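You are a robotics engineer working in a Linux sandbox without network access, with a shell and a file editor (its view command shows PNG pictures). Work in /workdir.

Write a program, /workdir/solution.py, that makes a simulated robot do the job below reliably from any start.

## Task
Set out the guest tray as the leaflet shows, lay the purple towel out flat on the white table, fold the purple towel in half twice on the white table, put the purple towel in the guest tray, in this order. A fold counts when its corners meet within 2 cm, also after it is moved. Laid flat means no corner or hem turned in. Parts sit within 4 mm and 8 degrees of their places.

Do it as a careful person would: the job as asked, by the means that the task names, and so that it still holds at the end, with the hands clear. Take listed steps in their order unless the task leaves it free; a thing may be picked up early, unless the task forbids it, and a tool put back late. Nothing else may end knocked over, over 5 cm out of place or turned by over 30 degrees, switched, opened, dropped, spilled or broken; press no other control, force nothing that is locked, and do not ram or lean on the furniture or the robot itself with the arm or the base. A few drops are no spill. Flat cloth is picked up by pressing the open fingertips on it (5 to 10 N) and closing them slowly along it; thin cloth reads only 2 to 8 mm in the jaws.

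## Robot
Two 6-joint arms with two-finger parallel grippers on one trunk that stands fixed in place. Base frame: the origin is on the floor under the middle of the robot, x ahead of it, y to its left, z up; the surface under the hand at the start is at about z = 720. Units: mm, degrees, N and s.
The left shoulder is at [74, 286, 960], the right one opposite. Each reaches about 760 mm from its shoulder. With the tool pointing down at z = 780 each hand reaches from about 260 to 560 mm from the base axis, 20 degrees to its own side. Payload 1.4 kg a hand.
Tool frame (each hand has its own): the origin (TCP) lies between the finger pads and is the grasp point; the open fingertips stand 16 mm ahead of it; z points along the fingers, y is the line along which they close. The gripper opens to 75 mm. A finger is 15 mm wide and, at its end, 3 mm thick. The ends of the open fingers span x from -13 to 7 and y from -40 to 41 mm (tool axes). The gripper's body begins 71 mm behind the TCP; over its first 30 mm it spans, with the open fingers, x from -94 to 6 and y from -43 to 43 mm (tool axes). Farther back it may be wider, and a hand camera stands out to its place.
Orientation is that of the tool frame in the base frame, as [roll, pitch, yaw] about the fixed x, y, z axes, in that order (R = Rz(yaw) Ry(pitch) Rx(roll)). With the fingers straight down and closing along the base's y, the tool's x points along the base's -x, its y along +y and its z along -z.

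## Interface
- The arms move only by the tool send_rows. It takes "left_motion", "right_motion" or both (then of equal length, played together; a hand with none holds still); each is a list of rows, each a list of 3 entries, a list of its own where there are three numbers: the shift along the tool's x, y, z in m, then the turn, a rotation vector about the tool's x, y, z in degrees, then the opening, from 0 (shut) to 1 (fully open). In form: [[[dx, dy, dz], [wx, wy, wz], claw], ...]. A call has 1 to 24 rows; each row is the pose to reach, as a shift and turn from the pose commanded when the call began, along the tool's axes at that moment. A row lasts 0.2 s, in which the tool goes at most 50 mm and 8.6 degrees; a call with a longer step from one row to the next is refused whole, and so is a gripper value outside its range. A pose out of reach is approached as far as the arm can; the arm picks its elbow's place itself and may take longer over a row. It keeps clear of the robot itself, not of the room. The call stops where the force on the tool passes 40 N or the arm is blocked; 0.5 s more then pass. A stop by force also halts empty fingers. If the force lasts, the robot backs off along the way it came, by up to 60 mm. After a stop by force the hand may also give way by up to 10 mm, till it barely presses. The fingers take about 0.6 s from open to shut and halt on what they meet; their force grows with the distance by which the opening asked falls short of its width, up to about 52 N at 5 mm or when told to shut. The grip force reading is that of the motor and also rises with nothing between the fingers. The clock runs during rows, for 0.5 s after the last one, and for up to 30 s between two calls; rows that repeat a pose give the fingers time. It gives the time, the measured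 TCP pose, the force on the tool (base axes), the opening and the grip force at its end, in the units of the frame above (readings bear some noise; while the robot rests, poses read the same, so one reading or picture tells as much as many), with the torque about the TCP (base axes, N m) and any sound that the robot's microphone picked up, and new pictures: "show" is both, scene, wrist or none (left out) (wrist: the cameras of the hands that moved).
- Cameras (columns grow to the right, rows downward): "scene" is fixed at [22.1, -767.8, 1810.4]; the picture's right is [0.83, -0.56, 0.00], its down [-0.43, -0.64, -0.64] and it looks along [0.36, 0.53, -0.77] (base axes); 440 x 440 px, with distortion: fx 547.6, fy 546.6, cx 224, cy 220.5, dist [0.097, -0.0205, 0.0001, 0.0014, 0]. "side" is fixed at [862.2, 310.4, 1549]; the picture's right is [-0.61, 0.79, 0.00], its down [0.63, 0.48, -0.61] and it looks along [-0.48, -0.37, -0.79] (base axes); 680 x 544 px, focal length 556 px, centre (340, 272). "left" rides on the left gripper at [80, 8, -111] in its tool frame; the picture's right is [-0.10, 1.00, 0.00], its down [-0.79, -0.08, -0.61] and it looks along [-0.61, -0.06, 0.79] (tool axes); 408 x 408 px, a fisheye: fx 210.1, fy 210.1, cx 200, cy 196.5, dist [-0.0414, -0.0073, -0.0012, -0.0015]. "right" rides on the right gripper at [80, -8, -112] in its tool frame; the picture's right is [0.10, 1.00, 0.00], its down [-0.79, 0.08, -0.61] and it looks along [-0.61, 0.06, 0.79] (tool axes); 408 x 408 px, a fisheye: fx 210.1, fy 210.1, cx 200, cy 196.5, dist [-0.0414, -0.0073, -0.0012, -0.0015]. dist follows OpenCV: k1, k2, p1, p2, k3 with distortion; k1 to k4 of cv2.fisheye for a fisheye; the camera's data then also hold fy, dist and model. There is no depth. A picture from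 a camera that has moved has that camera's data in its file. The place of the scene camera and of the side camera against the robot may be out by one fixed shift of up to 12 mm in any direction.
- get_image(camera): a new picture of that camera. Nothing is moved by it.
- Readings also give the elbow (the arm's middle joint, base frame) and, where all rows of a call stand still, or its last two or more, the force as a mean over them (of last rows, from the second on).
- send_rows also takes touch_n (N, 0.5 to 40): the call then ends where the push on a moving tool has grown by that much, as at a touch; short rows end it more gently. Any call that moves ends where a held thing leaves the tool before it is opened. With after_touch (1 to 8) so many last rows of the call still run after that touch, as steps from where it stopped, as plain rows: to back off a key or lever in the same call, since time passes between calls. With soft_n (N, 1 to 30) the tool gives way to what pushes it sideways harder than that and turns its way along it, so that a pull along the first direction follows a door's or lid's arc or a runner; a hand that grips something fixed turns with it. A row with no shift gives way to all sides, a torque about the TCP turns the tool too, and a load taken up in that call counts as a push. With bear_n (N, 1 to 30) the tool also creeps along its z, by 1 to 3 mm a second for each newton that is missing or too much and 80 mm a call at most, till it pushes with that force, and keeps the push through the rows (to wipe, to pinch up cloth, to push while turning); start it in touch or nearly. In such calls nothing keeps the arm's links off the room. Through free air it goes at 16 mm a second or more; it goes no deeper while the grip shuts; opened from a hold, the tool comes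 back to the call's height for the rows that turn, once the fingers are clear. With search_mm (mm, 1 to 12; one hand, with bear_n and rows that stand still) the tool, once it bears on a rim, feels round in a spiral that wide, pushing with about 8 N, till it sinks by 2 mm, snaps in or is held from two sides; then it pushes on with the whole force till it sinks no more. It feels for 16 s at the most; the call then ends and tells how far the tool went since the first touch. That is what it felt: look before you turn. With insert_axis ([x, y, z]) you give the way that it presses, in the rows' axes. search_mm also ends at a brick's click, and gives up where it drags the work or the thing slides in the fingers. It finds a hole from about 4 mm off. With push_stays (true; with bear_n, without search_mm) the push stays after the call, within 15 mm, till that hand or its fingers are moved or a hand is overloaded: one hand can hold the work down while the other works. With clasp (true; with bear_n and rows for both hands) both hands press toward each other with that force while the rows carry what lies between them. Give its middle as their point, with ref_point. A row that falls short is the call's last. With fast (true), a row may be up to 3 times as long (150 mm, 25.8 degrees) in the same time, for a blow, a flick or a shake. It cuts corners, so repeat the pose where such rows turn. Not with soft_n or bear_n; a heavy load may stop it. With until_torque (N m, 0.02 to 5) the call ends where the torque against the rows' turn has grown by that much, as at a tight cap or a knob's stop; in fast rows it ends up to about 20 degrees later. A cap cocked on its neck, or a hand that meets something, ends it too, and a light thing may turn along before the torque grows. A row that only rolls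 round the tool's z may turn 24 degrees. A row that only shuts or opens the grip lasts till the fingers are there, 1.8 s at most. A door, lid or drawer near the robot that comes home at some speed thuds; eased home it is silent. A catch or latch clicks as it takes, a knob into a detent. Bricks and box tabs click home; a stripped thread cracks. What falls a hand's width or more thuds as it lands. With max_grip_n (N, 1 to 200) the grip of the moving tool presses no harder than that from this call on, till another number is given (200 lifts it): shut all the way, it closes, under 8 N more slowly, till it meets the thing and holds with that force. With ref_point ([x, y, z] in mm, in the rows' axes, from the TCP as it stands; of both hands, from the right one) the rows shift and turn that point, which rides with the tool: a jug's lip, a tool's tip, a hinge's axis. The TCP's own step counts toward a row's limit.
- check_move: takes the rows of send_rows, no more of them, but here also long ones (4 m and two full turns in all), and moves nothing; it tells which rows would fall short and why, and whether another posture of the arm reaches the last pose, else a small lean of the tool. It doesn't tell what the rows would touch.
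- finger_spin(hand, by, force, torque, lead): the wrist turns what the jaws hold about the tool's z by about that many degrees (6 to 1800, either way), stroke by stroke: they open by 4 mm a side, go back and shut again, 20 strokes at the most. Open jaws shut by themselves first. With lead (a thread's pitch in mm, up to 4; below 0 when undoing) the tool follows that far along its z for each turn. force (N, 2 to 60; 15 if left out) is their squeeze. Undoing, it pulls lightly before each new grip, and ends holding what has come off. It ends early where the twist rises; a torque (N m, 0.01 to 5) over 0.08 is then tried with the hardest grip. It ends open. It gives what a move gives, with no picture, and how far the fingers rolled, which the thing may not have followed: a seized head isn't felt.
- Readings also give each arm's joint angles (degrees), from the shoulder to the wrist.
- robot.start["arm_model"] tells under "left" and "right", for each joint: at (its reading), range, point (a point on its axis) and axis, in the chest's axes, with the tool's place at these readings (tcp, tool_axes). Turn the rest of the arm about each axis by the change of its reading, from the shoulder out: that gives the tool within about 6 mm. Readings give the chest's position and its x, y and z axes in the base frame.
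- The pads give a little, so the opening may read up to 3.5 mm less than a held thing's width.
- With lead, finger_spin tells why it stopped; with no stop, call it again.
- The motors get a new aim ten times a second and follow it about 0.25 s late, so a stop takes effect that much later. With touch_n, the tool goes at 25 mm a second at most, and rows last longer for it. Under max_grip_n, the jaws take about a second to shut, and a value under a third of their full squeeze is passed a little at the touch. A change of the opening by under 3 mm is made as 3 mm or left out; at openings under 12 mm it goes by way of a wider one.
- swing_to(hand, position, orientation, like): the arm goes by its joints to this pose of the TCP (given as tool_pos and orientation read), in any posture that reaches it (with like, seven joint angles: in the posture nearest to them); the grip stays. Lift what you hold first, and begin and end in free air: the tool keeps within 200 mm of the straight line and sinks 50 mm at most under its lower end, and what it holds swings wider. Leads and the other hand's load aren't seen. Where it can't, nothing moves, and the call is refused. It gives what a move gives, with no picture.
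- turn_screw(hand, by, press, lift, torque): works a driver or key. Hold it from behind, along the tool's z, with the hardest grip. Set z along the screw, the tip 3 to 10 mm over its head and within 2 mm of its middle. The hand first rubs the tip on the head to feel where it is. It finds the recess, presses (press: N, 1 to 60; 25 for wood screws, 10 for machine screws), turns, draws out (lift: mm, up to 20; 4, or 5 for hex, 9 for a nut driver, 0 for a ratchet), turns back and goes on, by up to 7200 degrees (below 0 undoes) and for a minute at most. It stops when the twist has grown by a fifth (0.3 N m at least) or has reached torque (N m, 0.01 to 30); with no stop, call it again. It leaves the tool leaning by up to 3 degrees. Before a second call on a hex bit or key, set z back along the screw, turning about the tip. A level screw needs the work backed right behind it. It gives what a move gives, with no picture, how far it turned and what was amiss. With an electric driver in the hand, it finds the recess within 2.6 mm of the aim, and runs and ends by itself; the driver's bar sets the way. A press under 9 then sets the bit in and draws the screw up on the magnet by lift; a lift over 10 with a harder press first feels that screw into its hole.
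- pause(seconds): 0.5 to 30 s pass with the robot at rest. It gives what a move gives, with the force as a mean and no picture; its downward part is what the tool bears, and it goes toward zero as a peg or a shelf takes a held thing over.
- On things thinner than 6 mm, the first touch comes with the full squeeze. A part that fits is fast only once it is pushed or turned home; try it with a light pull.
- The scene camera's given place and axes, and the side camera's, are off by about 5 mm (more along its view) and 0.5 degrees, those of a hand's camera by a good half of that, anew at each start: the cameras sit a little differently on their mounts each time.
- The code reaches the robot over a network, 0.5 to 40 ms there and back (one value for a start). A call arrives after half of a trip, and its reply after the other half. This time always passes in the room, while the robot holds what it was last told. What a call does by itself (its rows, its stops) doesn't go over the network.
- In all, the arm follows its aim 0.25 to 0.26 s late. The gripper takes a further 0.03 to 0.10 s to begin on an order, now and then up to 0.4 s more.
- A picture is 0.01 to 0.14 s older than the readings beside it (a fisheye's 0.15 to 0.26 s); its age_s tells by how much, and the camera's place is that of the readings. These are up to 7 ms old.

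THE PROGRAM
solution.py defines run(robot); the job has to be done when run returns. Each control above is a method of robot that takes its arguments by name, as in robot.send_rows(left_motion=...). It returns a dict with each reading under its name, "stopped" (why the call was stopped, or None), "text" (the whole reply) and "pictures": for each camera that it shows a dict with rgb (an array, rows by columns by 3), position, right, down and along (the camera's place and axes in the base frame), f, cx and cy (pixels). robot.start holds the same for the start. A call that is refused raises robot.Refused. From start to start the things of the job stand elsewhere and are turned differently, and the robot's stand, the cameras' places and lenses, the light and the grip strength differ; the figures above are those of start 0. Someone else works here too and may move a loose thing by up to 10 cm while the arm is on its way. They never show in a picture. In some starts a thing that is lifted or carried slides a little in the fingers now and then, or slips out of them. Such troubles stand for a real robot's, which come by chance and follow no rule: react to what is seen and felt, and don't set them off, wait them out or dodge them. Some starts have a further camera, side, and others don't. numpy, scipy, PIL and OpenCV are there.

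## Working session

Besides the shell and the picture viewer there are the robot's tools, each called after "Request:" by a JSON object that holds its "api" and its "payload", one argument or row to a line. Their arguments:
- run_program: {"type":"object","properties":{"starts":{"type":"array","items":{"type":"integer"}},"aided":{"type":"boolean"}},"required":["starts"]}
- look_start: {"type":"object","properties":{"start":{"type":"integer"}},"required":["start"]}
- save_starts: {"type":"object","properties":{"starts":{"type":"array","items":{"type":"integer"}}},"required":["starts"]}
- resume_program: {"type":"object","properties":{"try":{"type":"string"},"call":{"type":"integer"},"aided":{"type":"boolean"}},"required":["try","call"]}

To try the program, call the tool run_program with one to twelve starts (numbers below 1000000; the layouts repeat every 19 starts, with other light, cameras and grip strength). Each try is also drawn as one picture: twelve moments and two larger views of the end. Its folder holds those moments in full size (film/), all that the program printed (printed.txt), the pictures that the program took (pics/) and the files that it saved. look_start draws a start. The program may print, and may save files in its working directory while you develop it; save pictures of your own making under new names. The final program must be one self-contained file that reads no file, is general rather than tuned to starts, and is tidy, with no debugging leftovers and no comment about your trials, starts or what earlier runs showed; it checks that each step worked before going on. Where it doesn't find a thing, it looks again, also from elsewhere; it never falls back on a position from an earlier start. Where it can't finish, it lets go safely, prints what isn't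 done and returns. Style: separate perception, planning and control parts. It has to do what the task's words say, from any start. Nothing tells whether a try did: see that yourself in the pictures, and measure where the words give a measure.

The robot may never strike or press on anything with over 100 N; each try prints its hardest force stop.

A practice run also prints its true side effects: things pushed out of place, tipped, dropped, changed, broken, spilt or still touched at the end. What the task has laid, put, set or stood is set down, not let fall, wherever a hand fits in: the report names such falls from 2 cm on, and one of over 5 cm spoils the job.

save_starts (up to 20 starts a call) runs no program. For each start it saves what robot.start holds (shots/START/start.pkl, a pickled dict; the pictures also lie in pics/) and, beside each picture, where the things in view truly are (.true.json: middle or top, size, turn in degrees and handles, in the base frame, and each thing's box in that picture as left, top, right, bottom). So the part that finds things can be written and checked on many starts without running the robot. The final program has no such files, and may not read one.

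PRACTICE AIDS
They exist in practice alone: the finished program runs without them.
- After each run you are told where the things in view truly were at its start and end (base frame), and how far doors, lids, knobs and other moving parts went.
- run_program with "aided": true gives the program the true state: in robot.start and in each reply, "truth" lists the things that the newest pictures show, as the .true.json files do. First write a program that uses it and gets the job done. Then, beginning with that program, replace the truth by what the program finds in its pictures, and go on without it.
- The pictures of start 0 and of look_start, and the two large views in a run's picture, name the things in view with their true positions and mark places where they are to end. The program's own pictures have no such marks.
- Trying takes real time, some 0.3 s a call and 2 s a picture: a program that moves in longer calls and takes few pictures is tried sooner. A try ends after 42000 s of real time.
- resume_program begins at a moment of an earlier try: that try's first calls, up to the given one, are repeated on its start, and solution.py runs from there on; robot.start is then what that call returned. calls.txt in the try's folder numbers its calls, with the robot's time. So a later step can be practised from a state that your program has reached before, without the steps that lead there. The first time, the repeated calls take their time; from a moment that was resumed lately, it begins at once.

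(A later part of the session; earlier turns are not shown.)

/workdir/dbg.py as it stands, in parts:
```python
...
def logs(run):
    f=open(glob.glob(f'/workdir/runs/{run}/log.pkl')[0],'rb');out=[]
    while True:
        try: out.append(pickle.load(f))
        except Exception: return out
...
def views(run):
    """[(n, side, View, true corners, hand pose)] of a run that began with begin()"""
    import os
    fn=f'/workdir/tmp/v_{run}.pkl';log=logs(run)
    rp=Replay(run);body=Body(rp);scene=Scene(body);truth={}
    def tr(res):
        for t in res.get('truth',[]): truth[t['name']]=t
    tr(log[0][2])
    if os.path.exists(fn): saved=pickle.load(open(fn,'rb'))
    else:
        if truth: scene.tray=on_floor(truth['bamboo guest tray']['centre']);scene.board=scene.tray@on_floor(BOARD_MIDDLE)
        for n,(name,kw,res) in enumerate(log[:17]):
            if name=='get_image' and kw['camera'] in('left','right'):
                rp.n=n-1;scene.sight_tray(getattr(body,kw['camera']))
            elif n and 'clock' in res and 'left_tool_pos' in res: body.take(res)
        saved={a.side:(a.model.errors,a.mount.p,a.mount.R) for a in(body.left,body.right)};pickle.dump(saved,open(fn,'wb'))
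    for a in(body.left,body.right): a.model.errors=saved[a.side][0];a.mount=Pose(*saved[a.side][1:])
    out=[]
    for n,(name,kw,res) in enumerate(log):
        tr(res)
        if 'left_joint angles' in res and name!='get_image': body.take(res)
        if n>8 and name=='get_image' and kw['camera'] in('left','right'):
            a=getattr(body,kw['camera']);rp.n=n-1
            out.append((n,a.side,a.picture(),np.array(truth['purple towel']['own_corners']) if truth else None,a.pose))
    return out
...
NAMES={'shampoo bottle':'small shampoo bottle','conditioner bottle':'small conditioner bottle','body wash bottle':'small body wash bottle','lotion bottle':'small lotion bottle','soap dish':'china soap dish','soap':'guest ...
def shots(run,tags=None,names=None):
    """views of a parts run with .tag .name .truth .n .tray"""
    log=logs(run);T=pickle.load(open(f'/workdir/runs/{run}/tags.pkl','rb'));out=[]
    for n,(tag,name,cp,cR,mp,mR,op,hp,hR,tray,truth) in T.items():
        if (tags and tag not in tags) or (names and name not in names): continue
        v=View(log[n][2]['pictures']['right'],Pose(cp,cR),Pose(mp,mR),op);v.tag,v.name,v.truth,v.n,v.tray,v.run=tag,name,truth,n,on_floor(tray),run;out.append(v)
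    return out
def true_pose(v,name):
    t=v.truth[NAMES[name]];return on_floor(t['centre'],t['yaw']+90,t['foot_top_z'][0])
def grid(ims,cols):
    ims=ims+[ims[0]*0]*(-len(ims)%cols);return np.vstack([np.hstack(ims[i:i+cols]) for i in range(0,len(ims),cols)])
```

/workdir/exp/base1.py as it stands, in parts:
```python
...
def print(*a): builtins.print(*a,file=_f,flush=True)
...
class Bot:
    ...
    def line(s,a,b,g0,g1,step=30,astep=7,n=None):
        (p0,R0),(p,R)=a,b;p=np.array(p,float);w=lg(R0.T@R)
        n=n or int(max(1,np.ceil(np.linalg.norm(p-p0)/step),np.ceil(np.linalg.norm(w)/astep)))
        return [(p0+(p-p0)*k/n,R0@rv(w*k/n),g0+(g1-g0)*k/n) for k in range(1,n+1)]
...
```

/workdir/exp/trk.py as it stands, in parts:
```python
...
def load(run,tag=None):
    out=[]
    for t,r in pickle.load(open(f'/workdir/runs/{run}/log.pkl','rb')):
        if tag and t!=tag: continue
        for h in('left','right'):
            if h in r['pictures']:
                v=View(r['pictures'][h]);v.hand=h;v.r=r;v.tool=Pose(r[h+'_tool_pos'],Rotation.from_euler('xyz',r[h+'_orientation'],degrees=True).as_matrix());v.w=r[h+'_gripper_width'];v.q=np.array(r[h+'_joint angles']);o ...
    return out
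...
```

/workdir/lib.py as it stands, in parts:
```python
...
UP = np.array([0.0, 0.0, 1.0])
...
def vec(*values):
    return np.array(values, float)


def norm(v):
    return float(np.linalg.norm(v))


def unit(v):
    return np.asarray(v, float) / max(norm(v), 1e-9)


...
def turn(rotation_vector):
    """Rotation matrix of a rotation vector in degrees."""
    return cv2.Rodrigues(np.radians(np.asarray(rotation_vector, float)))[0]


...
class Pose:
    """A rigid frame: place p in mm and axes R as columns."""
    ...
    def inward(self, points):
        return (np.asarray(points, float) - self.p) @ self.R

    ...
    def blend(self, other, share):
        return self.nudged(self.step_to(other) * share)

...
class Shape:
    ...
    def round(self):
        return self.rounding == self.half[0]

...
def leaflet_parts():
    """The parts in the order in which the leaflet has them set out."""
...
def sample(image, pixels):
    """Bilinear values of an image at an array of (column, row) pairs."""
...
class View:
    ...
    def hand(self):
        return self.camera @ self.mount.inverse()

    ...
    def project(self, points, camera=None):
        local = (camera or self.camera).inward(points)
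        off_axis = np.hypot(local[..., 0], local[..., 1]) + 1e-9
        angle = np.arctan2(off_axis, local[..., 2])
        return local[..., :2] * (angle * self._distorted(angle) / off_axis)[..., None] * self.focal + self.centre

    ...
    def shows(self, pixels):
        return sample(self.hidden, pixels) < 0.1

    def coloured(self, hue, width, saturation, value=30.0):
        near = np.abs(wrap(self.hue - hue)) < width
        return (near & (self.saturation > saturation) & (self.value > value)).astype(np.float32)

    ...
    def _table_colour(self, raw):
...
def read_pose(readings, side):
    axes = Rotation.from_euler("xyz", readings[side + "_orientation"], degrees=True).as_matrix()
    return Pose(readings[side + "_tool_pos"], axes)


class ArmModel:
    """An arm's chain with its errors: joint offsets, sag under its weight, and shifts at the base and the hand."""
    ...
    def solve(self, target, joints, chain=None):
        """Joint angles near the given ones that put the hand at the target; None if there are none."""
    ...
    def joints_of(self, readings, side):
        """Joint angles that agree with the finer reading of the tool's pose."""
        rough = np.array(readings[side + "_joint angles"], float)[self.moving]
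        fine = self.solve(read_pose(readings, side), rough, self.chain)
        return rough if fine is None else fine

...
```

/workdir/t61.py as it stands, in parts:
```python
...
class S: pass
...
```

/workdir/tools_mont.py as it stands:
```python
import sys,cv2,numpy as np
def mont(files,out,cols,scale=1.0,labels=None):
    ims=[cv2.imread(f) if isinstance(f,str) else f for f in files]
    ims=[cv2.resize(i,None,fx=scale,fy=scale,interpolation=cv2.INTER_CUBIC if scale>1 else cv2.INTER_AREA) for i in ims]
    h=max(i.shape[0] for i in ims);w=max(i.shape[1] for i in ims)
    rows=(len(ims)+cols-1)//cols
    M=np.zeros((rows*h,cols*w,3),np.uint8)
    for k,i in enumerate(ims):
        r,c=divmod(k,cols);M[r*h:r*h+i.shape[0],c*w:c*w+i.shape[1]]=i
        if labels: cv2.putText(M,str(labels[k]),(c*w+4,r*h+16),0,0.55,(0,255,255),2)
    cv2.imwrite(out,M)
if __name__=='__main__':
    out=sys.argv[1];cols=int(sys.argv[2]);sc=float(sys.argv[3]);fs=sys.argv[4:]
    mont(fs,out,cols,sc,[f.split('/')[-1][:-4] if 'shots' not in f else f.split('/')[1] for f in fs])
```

View /workdir/tmp/a.png

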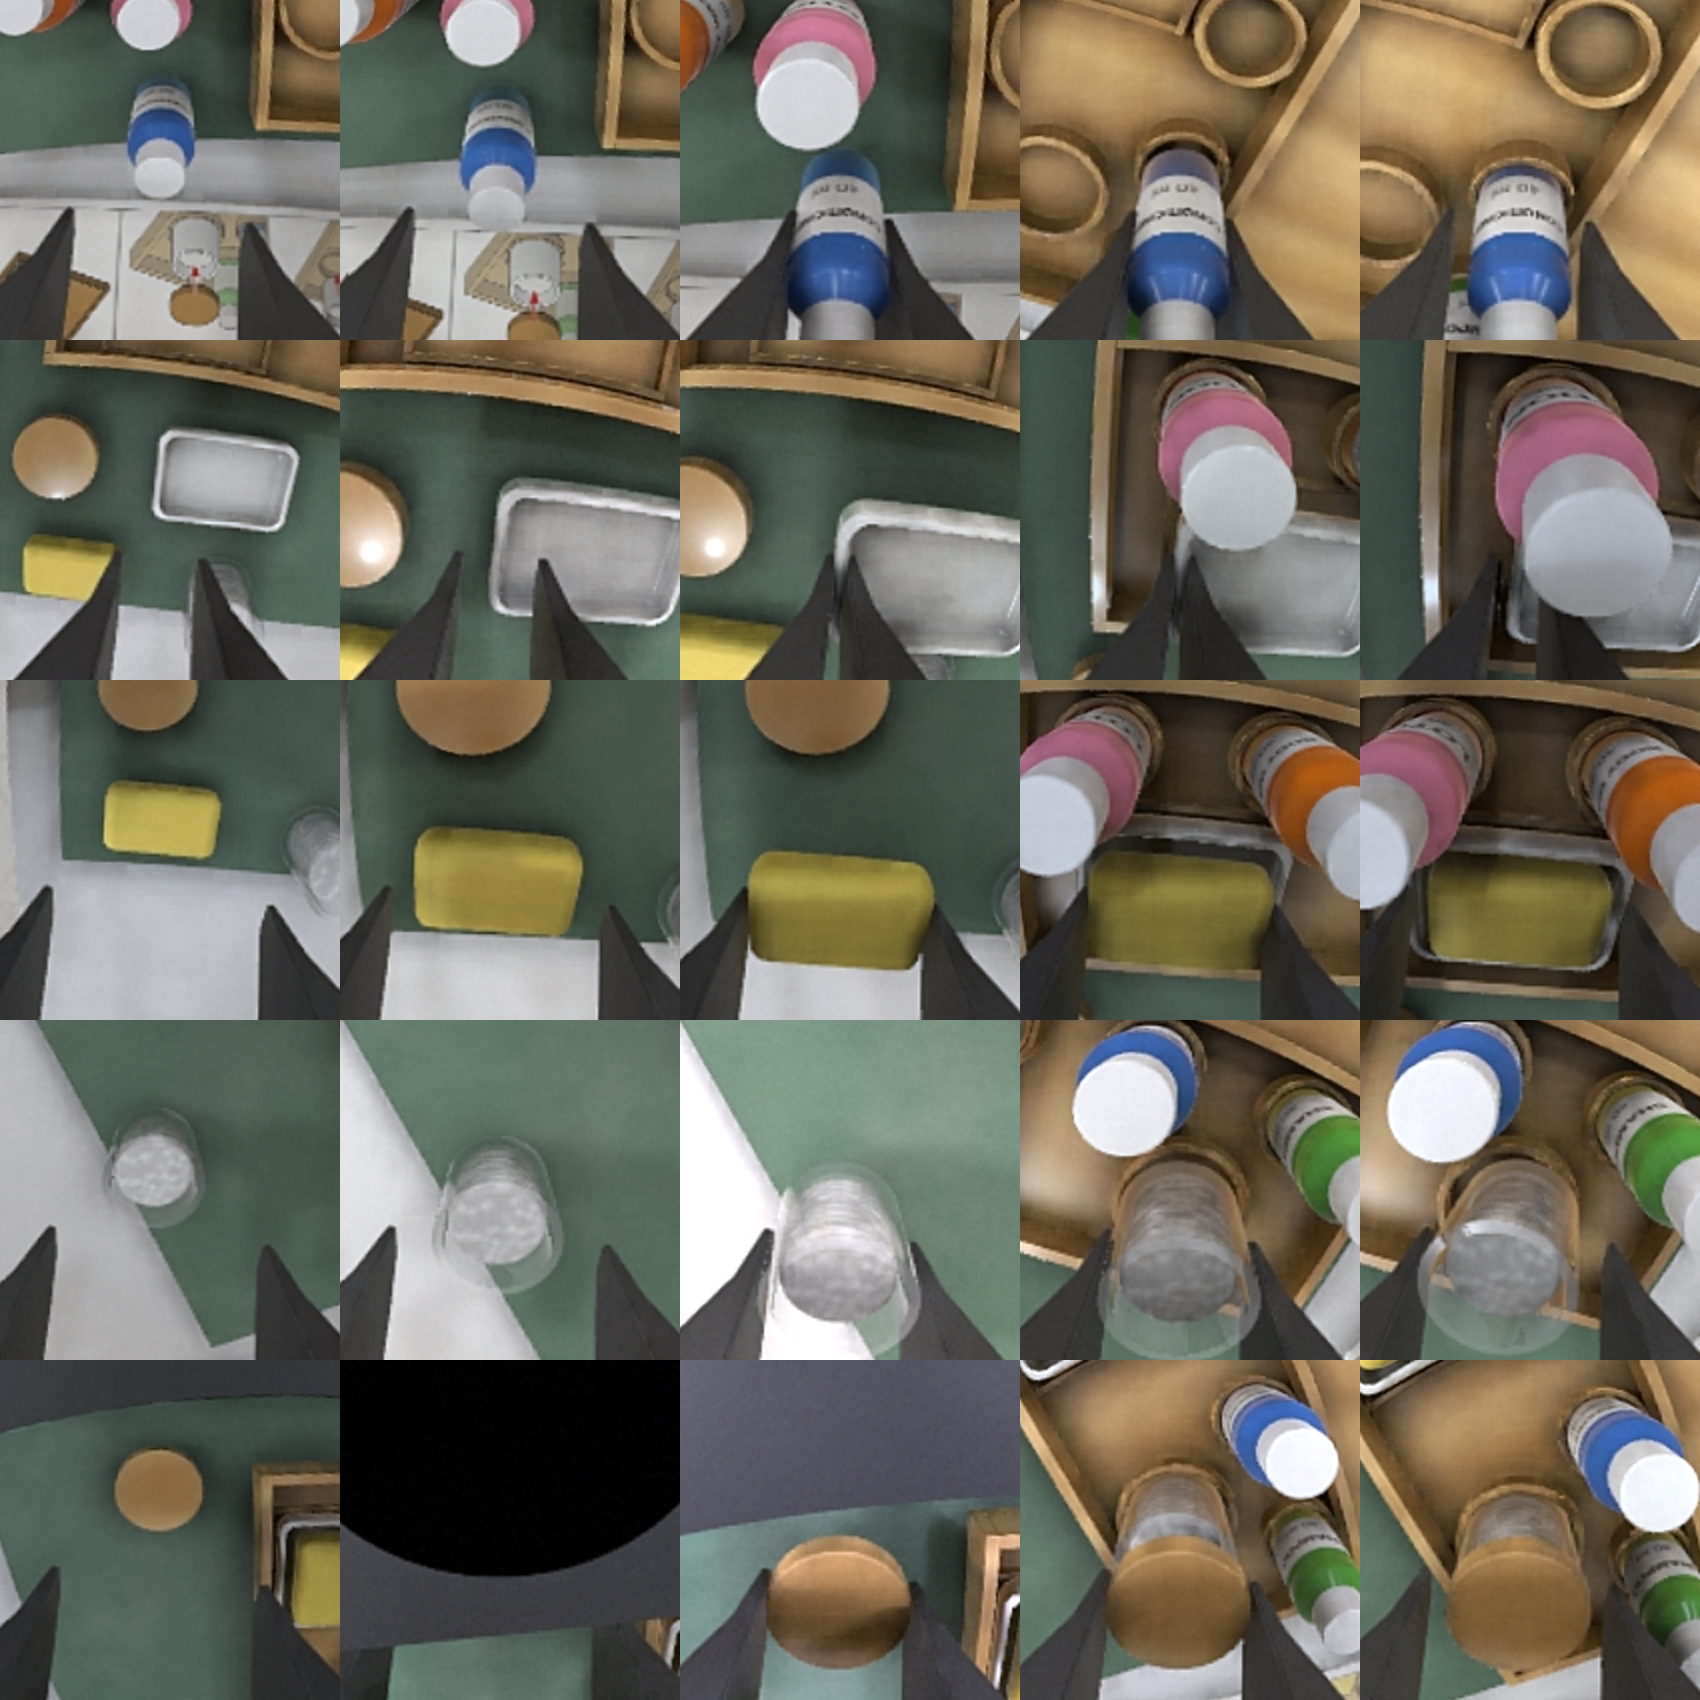

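```bash
cd /workdir && cat > t63.py <<'E'
from dbg import *
import sys
np.set_printoptions(precision=2,suppress=True,linewidth=220,formatter={'float':lambda x:f'{x:6.2f}'})
def track(run,side='right'):
    log=logs(run);st=log[0][2];m=ArmModel(st,side);cmd=read_pose(st,side);q=m.joints_of(st,side);qc=q;out=[]
    for n,(name,kw,res) in enumerate(log):
        if name!='send_rows' or side+'_motion' not in kw: continue
        rows=kw[side+'_motion'];d,w,g=rows[-1];end=cmd@Pose(np.array(d)*1000,turn(w));now=read_pose(res,side);flag=''
        if res['stopped'] and 'line' in res['stopped']:
            u=end.p-cmd.p;end=cmd.blend(end,(now.p-cmd.p)@u/(u@u));flag='T'
        elif res['stopped']: end=now;flag='S'
        elif any('reach' in k for k in res): flag='R'
        cmd=end;q1=m.joints_of(res,side);qc1=m.solve(cmd,q1,m.chain)
        if qc1 is None: qc1=q1
        out.append((n,len(rows),qc1-qc,q1-q,qc1-q1,flag,q1));q,qc=q1,qc1
    return out
if __name__=='__main__':
    for n,r,dc,dq,lag,f,q in track(sys.argv[1]):
        if int(sys.argv[2])<=n<=int(sys.argv[3]): print(n,f'{r:2d}','dcmd',dc,'dq',dq,'lag',lag,f)
E
python t63.py 026_start11 173 227 | sed 's/  */ /g' ; python - <<'E'
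from dbg import *
log=logs('026_start11');print(log[36][2]['stopped'])
for v in shots('026_start11')[::6]:
    raw=log[v.n][2]['pictures']['right']['rgb'];print(v.tag,v.name,v._table_colour(raw.astype(np.float32)),np.median(raw[330:380,180:220].reshape(-1,3),0),np.median(raw[v.coloured(150,25,.15)>0],0))
E
```

```text
174 4 dcmd [ -0.32 4.72 5.72 -10.22 0.07 0.20] dq [ -0.49 4.48 4.94 -9.53 -0.09 -0.09] lag [ -0.16 0.94 -0.35 0.26 1.02 0.20] 
175 2 dcmd [ 0.52 0.34 0.02 -0.36 0.15 0.54] dq [ 0.31 0.58 -0.08 -0.28 0.17 0.51] lag [ 0.06 0.69 -0.26 0.19 1.00 0.23] 
177 2 dcmd [ -0.16 4.52 2.38 -7.15 -0.02 -0.90] dq [ -0.07 4.76 2.09 -6.96 -0.08 -0.37] lag [ -0.03 0.46 0.03 -0.01 1.06 -0.30] 
179 1 dcmd [ 0.00 -0.00 0.00 -0.00 0.00 0.00] dq [ 0.01 -0.01 0.03 -0.02 0.11 -0.29] lag [ -0.04 0.47 0.01 0.01 0.95 -0.01] 
181 3 dcmd [ 0.06 -4.76 -2.44 6.02 -0.00 0.05] dq [ 0.03 -3.41 -1.81 5.42 -0.01 0.03] lag [ -0.01 -0.88 -0.62 0.61 0.95 0.01] 
183 8 dcmd [ 25.61 1.55 -4.84 4.15 -1.18 71.04] dq [ 25.57 -0.30 -4.32 3.84 -0.71 70.49] lag [ 0.03 0.97 -1.15 0.92 0.48 0.57] 
184 4 dcmd [ -0.10 2.92 1.54 -3.59 0.23 0.03] dq [ 0.07 3.13 0.46 -2.45 0.03 0.37] lag [ -0.14 0.76 -0.07 -0.22 0.68 0.23] 
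186 2 dcmd [ 0.07 -0.28 0.20 -0.74 0.16 -0.52] dq [ 0.03 -0.02 0.01 -0.84 0.05 -0.16] lag [ -0.11 0.50 0.12 -0.12 0.79 -0.13] 
187 2 dcmd [ -0.00 -0.23 0.19 0.21 0.03 -0.06] dq [ -0.00 -0.07 0.52 -0.26 0.06 0.00] lag [ -0.11 0.34 -0.21 0.35 0.76 -0.20] 
188 2 dcmd [ 0.00 0.08 -0.99 0.57 -0.11 -0.06] dq [ 0.02 -0.01 -0.40 0.41 -0.00 0.02] lag [ -0.13 0.42 -0.80 0.51 0.65 -0.28] 
190 2 dcmd [ -0.08 -0.49 0.99 -0.32 -0.10 -0.18] dq [ -0.01 0.04 -0.02 0.01 -0.09 -0.11] lag [ -0.21 -0.11 0.21 0.18 0.64 -0.35] 
191 2 dcmd [ -0.07 -0.34 0.35 -0.32 0.11 0.13] dq [ 0.01 -0.08 0.76 -0.39 0.09 0.01] lag [ -0.29 -0.37 -0.20 0.26 0.66 -0.23] 
192 2 dcmd [ -0.08 -0.08 -1.07 0.48 -0.10 0.10] dq [ -0.05 0.01 -0.53 0.42 -0.03 0.04] lag [ -0.31 -0.46 -0.75 0.32 0.59 -0.18] 
194 1 dcmd [ -0.00 1.24 0.84 -1.67 -0.01 -0.02] dq [ -0.08 0.43 0.83 -2.81 -0.07 -0.09] lag [ -0.23 0.35 -0.74 1.46 0.65 -0.10] T
196 1 dcmd [ 0.00 0.00 -0.00 0.00 0.00 0.00] dq [ -0.02 0.07 -0.03 0.19 -0.04 0.08] lag [ -0.21 0.28 -0.71 1.27 0.69 -0.18] 
198 6 dcmd [ 0.12 -7.28 -6.83 13.54 -0.00 0.12] dq [ 0.08 -6.44 -6.40 13.79 -0.01 -0.02] lag [ -0.17 -0.56 -1.14 1.02 0.69 -0.05] 
200 12 dcmd [-16.87 -30.61 38.63 -7.45 1.22 -78.64] dq [-16.94 -30.34 37.43 -6.93 0.87 -78.65] lag [ -0.10 -0.82 0.06 0.50 1.04 -0.03] 
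202 7 dcmd [ -0.22 15.84 9.70 -24.44 -0.25 -0.05] dq [ -0.18 14.75 10.14 -24.79 0.01 -0.08] lag [ -0.14 0.27 -0.38 0.85 0.78 0.00] 
203 2 dcmd [ 0.50 1.16 -1.68 0.10 -0.31 0.53] dq [ 0.44 1.79 -1.43 0.16 -0.06 0.24] lag [ -0.08 -0.37 -0.62 0.79 0.52 0.28] 
205 1 dcmd [ -0.48 4.17 2.17 -6.14 -0.14 -0.23] dq [ -0.27 3.40 1.36 -5.23 -0.26 0.13] lag [ -0.28 0.40 0.19 -0.12 0.64 -0.08] 
206 2 dcmd [ 0.15 0.95 0.00 -0.88 0.43 -0.53] dq [ 0.00 0.53 -0.04 -0.10 0.04 0.00] lag [ -0.14 0.81 0.23 -0.90 1.03 -0.62] 
207 2 dcmd [ 0.15 0.43 0.06 -0.78 0.29 -0.31] dq [ 0.00 0.00 0.00 0.00 0.00 0.00] lag [ 0.01 1.24 0.29 -1.68 1.33 -0.92] 
208 2 dcmd [ 0.10 0.43 0.04 -0.78 0.14 -0.20] dq [ 0.00 0.00 0.00 0.00 0.00 0.00] lag [ 0.12 1.66 0.33 -2.45 1.47 -1.13] 
210 1 dcmd [ -0.00 -0.00 0.00 -0.00 -0.00 -0.00] dq [ 0.05 -0.08 0.32 -0.35 0.09 -0.05] lag [ 0.07 1.74 0.01 -2.10 1.37 -1.07] 
212 4 dcmd [ 0.14 -7.66 -2.46 8.96 -0.01 0.12] dq [ -0.06 -6.46 -2.44 8.40 -0.05 0.04] lag [ 0.27 0.53 -0.01 -1.54 1.42 -0.99] 
214 10 dcmd [ 19.73 25.21 -50.52 26.67 -0.98 37.18] dq [ 19.09 24.46 -50.67 26.26 -0.73 36.08] lag [ 0.91 1.29 0.14 -1.13 1.16 0.12] 
215 3 dcmd [ 0.55 -1.19 1.91 -1.06 0.81 0.47] dq [ 0.63 -0.10 1.09 -0.78 0.32 0.53] lag [ 0.84 0.20 0.97 -1.41 1.65 0.06] 
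217 2 dcmd [ 0.47 -0.30 0.30 -0.03 0.11 0.49] dq [ 0.41 -0.10 0.38 -0.05 -0.04 0.41] lag [ 0.90 -0.00 0.89 -1.39 1.79 0.14] 
218 2 dcmd [ 0.07 -0.19 -0.27 0.05 0.15 0.08] dq [ -0.03 0.04 -0.08 0.25 -0.02 -0.04] lag [ 1.01 -0.23 0.70 -1.59 1.96 0.26] 
219 2 dcmd [ 0.10 -0.24 -0.03 -0.25 0.17 0.12] dq [ 0.16 -0.18 0.02 -0.21 0.32 0.47] lag [ 0.94 -0.29 0.65 -1.64 1.80 -0.09] 
221 2 dcmd [ -0.37 0.28 -0.73 0.13 -0.35 -1.01] dq [ -0.09 -0.15 -0.25 0.03 -0.00 -0.28] lag [ 0.66 0.14 0.16 -1.54 1.46 -0.82] 
222 2 dcmd [ -0.20 0.82 0.04 0.04 -0.34 -0.18] dq [ -0.09 -0.00 0.05 -0.25 -0.11 -0.39] lag [ 0.56 0.96 0.15 -1.25 1.22 -0.62] 
223 2 dcmd [ -0.01 0.25 -0.04 0.49 -0.04 0.57] dq [ -0.10 0.10 -0.46 0.53 -0.10 -0.00] lag [ 0.65 1.11 0.56 -1.29 1.28 -0.04] 
225 1 dcmd [ 0.04 0.37 0.63 -0.86 0.03 0.08] dq [ 0.18 1.11 1.83 -2.75 0.10 0.38] lag [ 0.50 0.37 -0.64 0.60 1.20 -0.34] T
227 5 dcmd [ -0.11 4.05 1.92 -1.92 1.07 0.07] dq [ -0.02 0.36 0.08 -0.02 0.09 0.18] lag [ 0.42 4.06 1.20 -1.29 2.18 -0.44] 
stopped in row 1 (right hand): the force on the tool changed by as much as was asked; the commanded pose now lies on the row's line, as far along as the tool got
survey None [196. 187. 171.] [50. 48. 45.] [67. 80. 63.]
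shut shampoo bottle [192. 183. 168.] [47. 44. 41.] [67. 78. 62.]
left shampoo bottle [173. 166. 152.] [42. 39. 35.] [63. 74. 59.]
hover conditioner bottle [169. 160. 146.] [47. 44. 40.] [72. 85. 67.]
near body wash bottle [200. 190. 171.] [40. 37. 34.] [74. 88. 69.]
hover body wash bottle [148. 142. 127.] [51. 49. 45.] [71. 84. 67.]
at lotion bottle [175. 166. 152.] [52. 49. 46.] [76. 90. 71.]
down lotion bottle [188. 175. 156.] [56. 53. 49.] [68. 80. 64.]
shut soap dish [140. 134. 121.] [38. 35. 32.] [64. 76. 61.]
left soap dish [154.5 145.  131. ] [42. 40. 36.] [80. 93. 75.]
hover soap [201. 187. 165.] [41. 39. 35.] [77. 89. 72.]
near jar [170. 162. 148.] [58. 56. 52.] [ 93. 110.  88.]
hover jar [152. 145. 132.] [41. 39. 35.] [83. 99. 78.]
at lid [170. 170. 170.] [48. 46. 43.] [ 89. 118. 111.]
down lid [144. 137. 122.] [52. 50. 46.] [ 90. 107.  85.]
survey None [177. 168. 152.] [46. 43. 40.] [ 93. 111.  88.]
```

```bash
cd /workdir && cat > t64.py <<'E'
from dbg import *
import sys
seats={p.name:p.seat for p in leaflet_parts()}
for k in sys.argv[2:]:
    T=pickle.load(open(f'/workdir/runs/{sys.argv[1]}_start{k}/tags.pkl','rb'));S={}
    for n,r in T.items():
        if r[1]: S.setdefault(r[1],{})[r[0]]=r
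    out=[]
    for name,s in S.items():
        def e(tag):
            if tag not in s: return '-'
            tr=s[tag][-1];t=tr[NAMES[name]];c=np.array(tr['bamboo guest tray']['centre'][:2])+seats[name][:2]
            return f"{t['centre'][0]-c[0]:.0f},{t['centre'][1]-c[1]:.0f},{t['foot_top_z'][0]-seats[name][2]:.0f}"+(f"/{t['tilt']}" if t['tilt']>1 else '')
        def inhand(tag):
            if tag not in s: return None
            return Pose(s[tag][7],s[tag][8]).inward(s[tag][-1][NAMES[name]]['centre'])
        a,b=inhand('shut'),inhand('hover');sl='' if b is None or norm(a-b)<2.5 else f' SLID{np.round(b-a).astype(int).tolist()}'.replace(', ',',')
        out.append(f"{name[:4] if name!='soap dish' else 'dish'} {e('hover')}>{e('down')}>{e('left')}{sl}")
    print(k,' | '.join(out))
E
python t64.py 026 0 1 3 7 8 9 11 14 15 17
```

```text
0 sham 1,-0,19>4,0,13/2>-13,-2,1/23 | cond 0,-0,17>0,-0,0>0,-0,0 | body 0,2,18>6,4,13/2>-18,-60,-5/96 | loti 0,-0,18>0,-0,0>0,-0,0 | dish 2,0,24/9>2,3,21/11>-0,7,0/33 SLID[1,2,-5] | jar 0,-1,19>-1,0,0>-1,0,0 | lid -2,0,11>0,0,0>1,1,-1
1 sham 23,8,4/80>23,8,4/80>21,-2,4/85 SLID[2,23,36] | cond -1,0,18>-1,0,0>0,0,0 | body -1,0,18>-1,-0,0>0,-0,0 SLID[-2,0,2] | loti -1,0,18/2>-1,0,0>0,0,0 SLID[1,-2,1] | dish -0,-1,24>-2,-1,0/4>-4,-1,0/4 | soap -0,-1,18>-2,-1,6>-4,-1,2/4 | jar -1,1,16>3,1,11>1,0,0 | lid 0,0,11>4,0,5/2>-1,-1,-1
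3 sham 0,0,21>4,-0,14>-5,6,-1/13 | cond -1,-0,19>0,-0,0>0,-0,0 | body 1,0,19>0,2,0>0,2,0 | loti -2,2,19>0,0,0>0,0,0 | dish 0,0,24>-0,0,5>-0,0,5 | jar 0,-1,18>4,-2,12>0,0,0 SLID[-2,-2,-2] | lid 0,0,12>0,0,-1>0,0,-1 SLID[-2,-3,-1]
7 sham 1,0,19>4,0,13>0,0,0 | cond -1,-0,23>-1,-0,0>0,-0,0 | body 0,0,17>0,0,0>0,0,0 | loti -1,-0,17>-1,0,0>-1,0,0 | dish 30,-44,99>30,-43,98>30,-53,-6/27 | soap ->->-
8 sham -37,-194,96>-38,-194,95>-72,-158,-8/73 SLID[-3,0,1] | cond 1,0,18>3,2,13>0,0,0 | body -1,0,19>0,0,0>1,0,0 | loti 1,0,20>4,0,14>0,0,0 SLID[1,-3,-1] | dish 0,0,25>0,0,0>0,0,0 | soap -0,1,20>-2,2,2>-4,2,92 SLID[0,0,-4] | jar -82,-177,-6>-82,-177,-6>-82,-177,-6 SLID[81,-178,25]
9 sham -1,0,20>4,2,13>-10,-6,1/20 | cond 0,0,25>1,0,0>0,-0,0 | body -1,0,17>1,0,0>1,0,0 | loti -1,0,20>0,2,0>1,2,0 | dish 32,-49,99>32,-48,99>32,-50,-6/29 | soap -24,-191,-9>-24,-191,-9>-24,-191,-9 SLID[2,-1,44] | jar 0,-1,17>-1,-1,0>-1,0,0 | lid -1,1,13>-1,2,5/2>-1,0,-1
11 sham -1,-0,6>0,-0,0>0,0,0 SLID[0,-3,13] | cond 0,-0,18>0,-0,0>0,-0,0 | body 0,-0,19>0,0,0>1,0,0 | loti 0,-0,19>0,-0,0>0,-0,0 | dish 0,0,24>-0,0,4>-0,0,0/5 | soap -0,0,17>2,1,6>0,1,3/5 | jar -1,0,17>5,0,11>0,-1,0 | lid 2,-1,15>0,0,0>-1,0,-1
14 sham 1,0,20>4,2,14>-23,0,-3/43 | cond -1,0,17>1,0,0>1,0,0 | body 0,0,19>3,2,13/2>-14,-4,0/25 | loti ->->-
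15 sham 1,-0,20>5,-0,13/2>0,0,0 | cond -1,2,18>3,2,13>0,0,0 SLID[1,-2,1] | body -1,-2,19>0,-0,0>0,-0,0 | loti 1,-0,18>0,0,0>1,0,0 SLID[-1,-2,2] | dish 0,0,25>2,1,5>0,1,0/5 | soap -52,-168,-9>-52,-168,-9>-52,-168,-9 SLID[-167,-54,28] | jar -81,-177,-6>-81,-177,-6>-81,-177,-6 SLID[-191,-36,29]
17 sham 1,0,21>3,0,13/2>-36,-2,8/90 | cond 26,2,27/55>4,2,4/50>-3,4,8/90 SLID[8,-1,-7] | body -3,0,20>-1,0,0>-1,0,0 | loti -1,0,19>3,2,13/2>0,-0,0 | dish -2,0,24>-2,0,5>-2,0,5 | soap -4,0,18>2,-1,7>2,-3,3/6 | jar -2,-1,18>2,-1,11>0,-1,0 | lid 0,0,12>2,0,5/2>-1,1,-1
```

```bash
cd /workdir && grep -E "shampoo|#2[6-9] " runs/026_start1/out.txt | cut -c1-170; grep -E " soap \[|#1(69|70|71) " runs/026_start9/out.txt | cut -c1-170; grep -E " soap|#1[5-9][0-9] t=[0-9.]+ (st| \[)" runs/026_start8/out.txt | cut -c1-170 | tail -14; python - <<'E'
from dbg import *
log=logs('026_start1')
for n in(25,27,29):
    r=log[n][2];print(n,len(log[n][1]['right_motion']),r['clock'],r['right_tool_pos'],r['right_gripper_width'],r['right_grasp_force'],[ (k,v) for k,v in r.items() if 'sound' in k])
print(log[29][2]['text'][:900])
E
grep -n -i "slip\|slide\|moved" runs/026_start1/*.txt runs/026_start11/calls.txt| grep -v out.txt | head
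```

```text
#18 t=29 w=84 above shampoo bottle [420.0, -409.0, 770.0] 45.0 0 [728.0, 813.0] hand [ 421.8 -410.   855.7] w 59.9 F [-3.   0.2 -0.4]
#21 t=31 w=90 near shampoo bottle [420.0, -409.0, 770.0] 45.0 0 [728.0, 813.0] hand [ 420.9 -409.6  837.5] w 59.9 F [0.6 0.9 0.2]
#23 t=34 w=99 at shampoo bottle [420.0, -409.0, 770.0] 45.0 0 [728.0, 813.0] hand [ 420.1 -408.5  775.1] w 59.9 F [0.3 0.1 0.2]
#25 t=37 w=110 shut shampoo bottle [419.0, -406.0, 771.0] 48.0 1 [728.0, 814.0] hand [ 419.  -408.   772.9] w 29.2 F [-2.2  0.9 -0.2]
#27 t=39 w=117 lifted shampoo bottle [419.0, -406.0, 798.0] 48.0 1 [755.0, 841.0] hand [ 419. -407.  801.] w 29.2 F [ 1.7  0.3 -1.4]
   #29 t=45.0 stopped in row 4 (right hand): the held thing left the tool; the commanded pose is now the 
#30 t=45 w=139 hover shampoo bottle [474.0, -166.0, 767.0] 6.0 80 [738.0, 795.0] hand [ 449.1 -173.1  804.4] w 11.8 F [ 1.1 -0.3  0.2]
#32 t=47 w=145 down shampoo bottle [474.0, -166.0, 767.0] 6.0 80 [738.0, 795.0] hand [ 447.5 -174.4  774.8] w 0.0 F [-0.5  0.1  1.2]
#34 t=48 w=149 open shampoo bottle [475.0, -165.0, 767.0] 4.0 79 [737.0, 797.0] hand [ 429.6 -176.9  773.3] w 43.3 F [-2.3 -0.5  2.7]
#36 t=50 w=157 left shampoo bottle [473.0, -176.0, 764.0] 2.0 85 [738.0, 789.0] hand [ 445.3 -174.   853.6] w 43.7 F [-0.6 -1.  -1.1]
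#141 t=151 w=527 above soap [367.0, -366.0, 739.0] 102.0 0 [728.0, 751.0] hand [ 395.9 -248.1  858. ] w 21.2 F [ 0.2  0.4 -0.8]
#146 t=155 w=538 near soap [367.0, -366.0, 739.0] 102.0 0 [728.0, 751.0] hand [ 394.1 -245.9  858.4] w 74.8 F [-0.8 -0.2  0.3]
#151 t=158 w=548 at soap [367.0, -366.0, 739.0] 102.0 0 [728.0, 751.0] hand [ 393.4 -243.8  858.4] w 74.8 F [-0.1 -0.1 -0.7]
#153 t=162 w=560 shut soap [367.0, -366.0, 739.0] 102.0 0 [728.0, 751.0] hand [ 393.3 -243.9  858.7] w 0.0 F [-0.2 -0.4 -0.3]
#155 t=163 w=565 lifted soap [367.0, -366.0, 739.0] 102.0 0 [728.0, 751.0] hand [ 391.4 -243.7  886.6] w 0.0 F [ 0.   0.2 -0.9]
#158 t=165 w=573 hover soap [367.0, -366.0, 739.0] 102.0 0 [728.0, 751.0] hand [ 390.4 -240.4  901.7] w 0.0 F [-0.6 -0.6 -0.3]
#160 t=166 w=577 down soap [367.0, -366.0, 739.0] 102.0 0 [728.0, 751.0] hand [ 390.1 -239.2  901.8] w 0.0 F [-0.4 -0.2 -0.6]
#162 t=167 w=581 open soap [367.0, -366.0, 739.0] 102.0 0 [728.0, 751.0] hand [ 390.6 -239.1  902.8] w 74.8 F [ 0.1  0.2 -0.4]
#164 t=168 w=586 left soap [367.0, -366.0, 739.0] 102.0 0 [728.0, 751.0] hand [ 393.1 -238.4  862. ] w 74.8 F [ 0.2 -1.2  0.6]
#171 t=178 w=617 near jar [437.0, -353.0, 756.0] -90.0 0 [728.0, 784.0] hand [ 437.2 -353.3  809. ] w 74.8 F [-1.7  0.2 -0.4]
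#143 t=157 w=525 above soap [266.0, -464.0, 739.0] 86.0 0 [728.0, 751.0] hand [ 266.6 -465.   855. ] w 75.1 F [-0.2  1.2  0.3]
#148 t=162 w=539 near soap [266.0, -464.0, 739.0] 86.0 0 [728.0, 751.0] hand [ 266.4 -464.   774.6] w 75.1 F [ 0.3 -0.7 -0.4]
#153 t=166 w=551 at soap [266.0, -464.0, 739.0] 86.0 0 [728.0, 751.0] hand [ 264.7 -461.4  756.1] w 75.1 F [ 0.3 -0.4  0.3]
#155 t=167 w=557 shut soap [265.0, -464.0, 740.0] 86.0 0 [728.0, 751.0] hand [ 264.8 -461.5  756.2] w 61.5 F [ 1.2 -1.2  0.4]
#157 t=168 w=564 lifted soap [266.0, -465.0, 768.0] 86.0 0 [756.0, 779.0] hand [ 265.8 -462.7  784.1] w 61.5 F [-0.1  0.3 -1.3]
#160 t=172 w=580 hover soap [291.0, -278.0, 770.0] 90.0 1 [758.0, 781.0] hand [ 290.8 -274.2  782.5] w 61.5 F [-1.  -0.7  1.5]
#164 t=175 w=591 hover soap [290.0, -274.0, 769.0] 90.0 1 [757.0, 780.0] hand [ 289.8 -270.7  781.8] w 61.5 F [-0.1 -0.6 -1.2]
   #165 t=176.9 stopped in row 1 (right hand): the force on the tool changed by as much as was asked; the  
#166 t=177 w=602 down soap [289.0, -273.0, 751.0] 90.0 0 [739.0, 763.0] hand [ 288.7 -270.1  764.2] w 61.5 F [ 0.1 -0.8  1.4]
#168 t=182 w=628 open soap [291.0, -273.0, 751.0] 90.0 0 [739.0, 762.0] hand [ 289.9 -270.2  764.1] w 64.3 F [-0.5  0.4 -0.2]
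#170 t=184 w=635 left soap [286.0, -273.0, 840.0] 90.0 1 [829.0, 852.0] hand [ 286.1 -269.3  853.6] w 64.3 F [ 0.2  0.2 -1.4]
   #178 t=193.8 stopped in row 1 (right hand): the force on the tool changed by as much as was asked; the  
   #180 t=196.0 stopped in row 3 (right hand): the force on the tool passed its limit at 48 N (the reading 
   #183 t=198.0 stopped in row 1 (right hand): the force on the tool passed its limit at 40 N (the reading Traceback (most recent call last):
  File "<stdin>", line 4, in <module>
KeyError: 'right_motion'
```

```bash
cd /workdir && cat > t65.py <<'E'
from dbg import *
import sys,os
for d in sorted(sum([glob.glob(f'runs/{r}_start*') for r in sys.argv[1:]],[])):
    log=logs(d[5:]);first={};seen=set();hand=None
    for n,(name,kw,res) in enumerate(log):
        if name!='get_image' and 'right_tool_pos' in res: hand=np.array([res['right_tool_pos'],res['left_tool_pos']])
        for t in res.get('truth',[]):
            if 'centre' not in t or t['name'] in seen: continue
            c=np.array(t['centre']);f=first.setdefault(t['name'],c)
            if norm(c-f)>8:
                seen.add(t['name'])
                if np.linalg.norm(hand-c,axis=1).min()>60 and t['name']!='purple towel': print(d,n,t['name'],f,c,t.get('tilt'),hand[0])
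E
python t65.py 026 025 024 023
```

```text
runs/026_start9 18 life ring [ 515. -333.  452.] [ 515. -265.  452.] 0 [ 518.1 -334.5  861. ]
```

```bash
cd /workdir && cat > t66.py <<'E'
from dbg import *
# side views: unwrap along the vertical plane through the axis, square to the camera
ims=[]
V=shots('026_start11')+shots('026_start3')
def side(v,name,H,W,res=.25):
    P=true_pose(v,name);d=unit((P.p-v.camera.p)*vec(1,1,0));e=vec(-d[1],d[0],0)
    Z,Y=np.meshgrid(np.arange(H,-10,-res),np.arange(-W,W,res),indexing='ij');px=v.project(P.p+Y[...,None]*e+Z[...,None]*UP)
    im=np.ascontiguousarray(np.clip(sample(v.rgb,px),0,255)[...,::-1].astype(np.uint8))
    for z in range(0,H,10): cv2.line(im,(0,int((H-z)/res)),(12,int((H-z)/res)),(0,0,255),1);cv2.putText(im,str(z),(14,int((H-z)/res)+4),0,.4,(0,0,255))
    return im,math.degrees(math.atan2(v.camera.p[2]-P.p[2]-20,norm((P.p-v.camera.p)[:2])))
for name in('lotion bottle','jar','lid','soap','soap dish'):
    c=sorted([v for v in V if abs(v.truth[NAMES[name]]['foot_top_z'][0]-728)<1 and v.shows(v.project(true_pose(v,name).p[None]+UP*20))[0] and norm(true_pose(v,name).p-v.camera.p)<260],key=lambda v:side(v,name,20,5,5)[1])
    for v in c[:2]:
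        im,el=side(v,name,100,42);cv2.putText(im,f'{el:.0f}',(280,20),0,.6,(0,0,255));ims.append(im)
cv2.imwrite('tmp/a.png',grid(ims,5))
E
python t66.py
```

```text
(no output)
```

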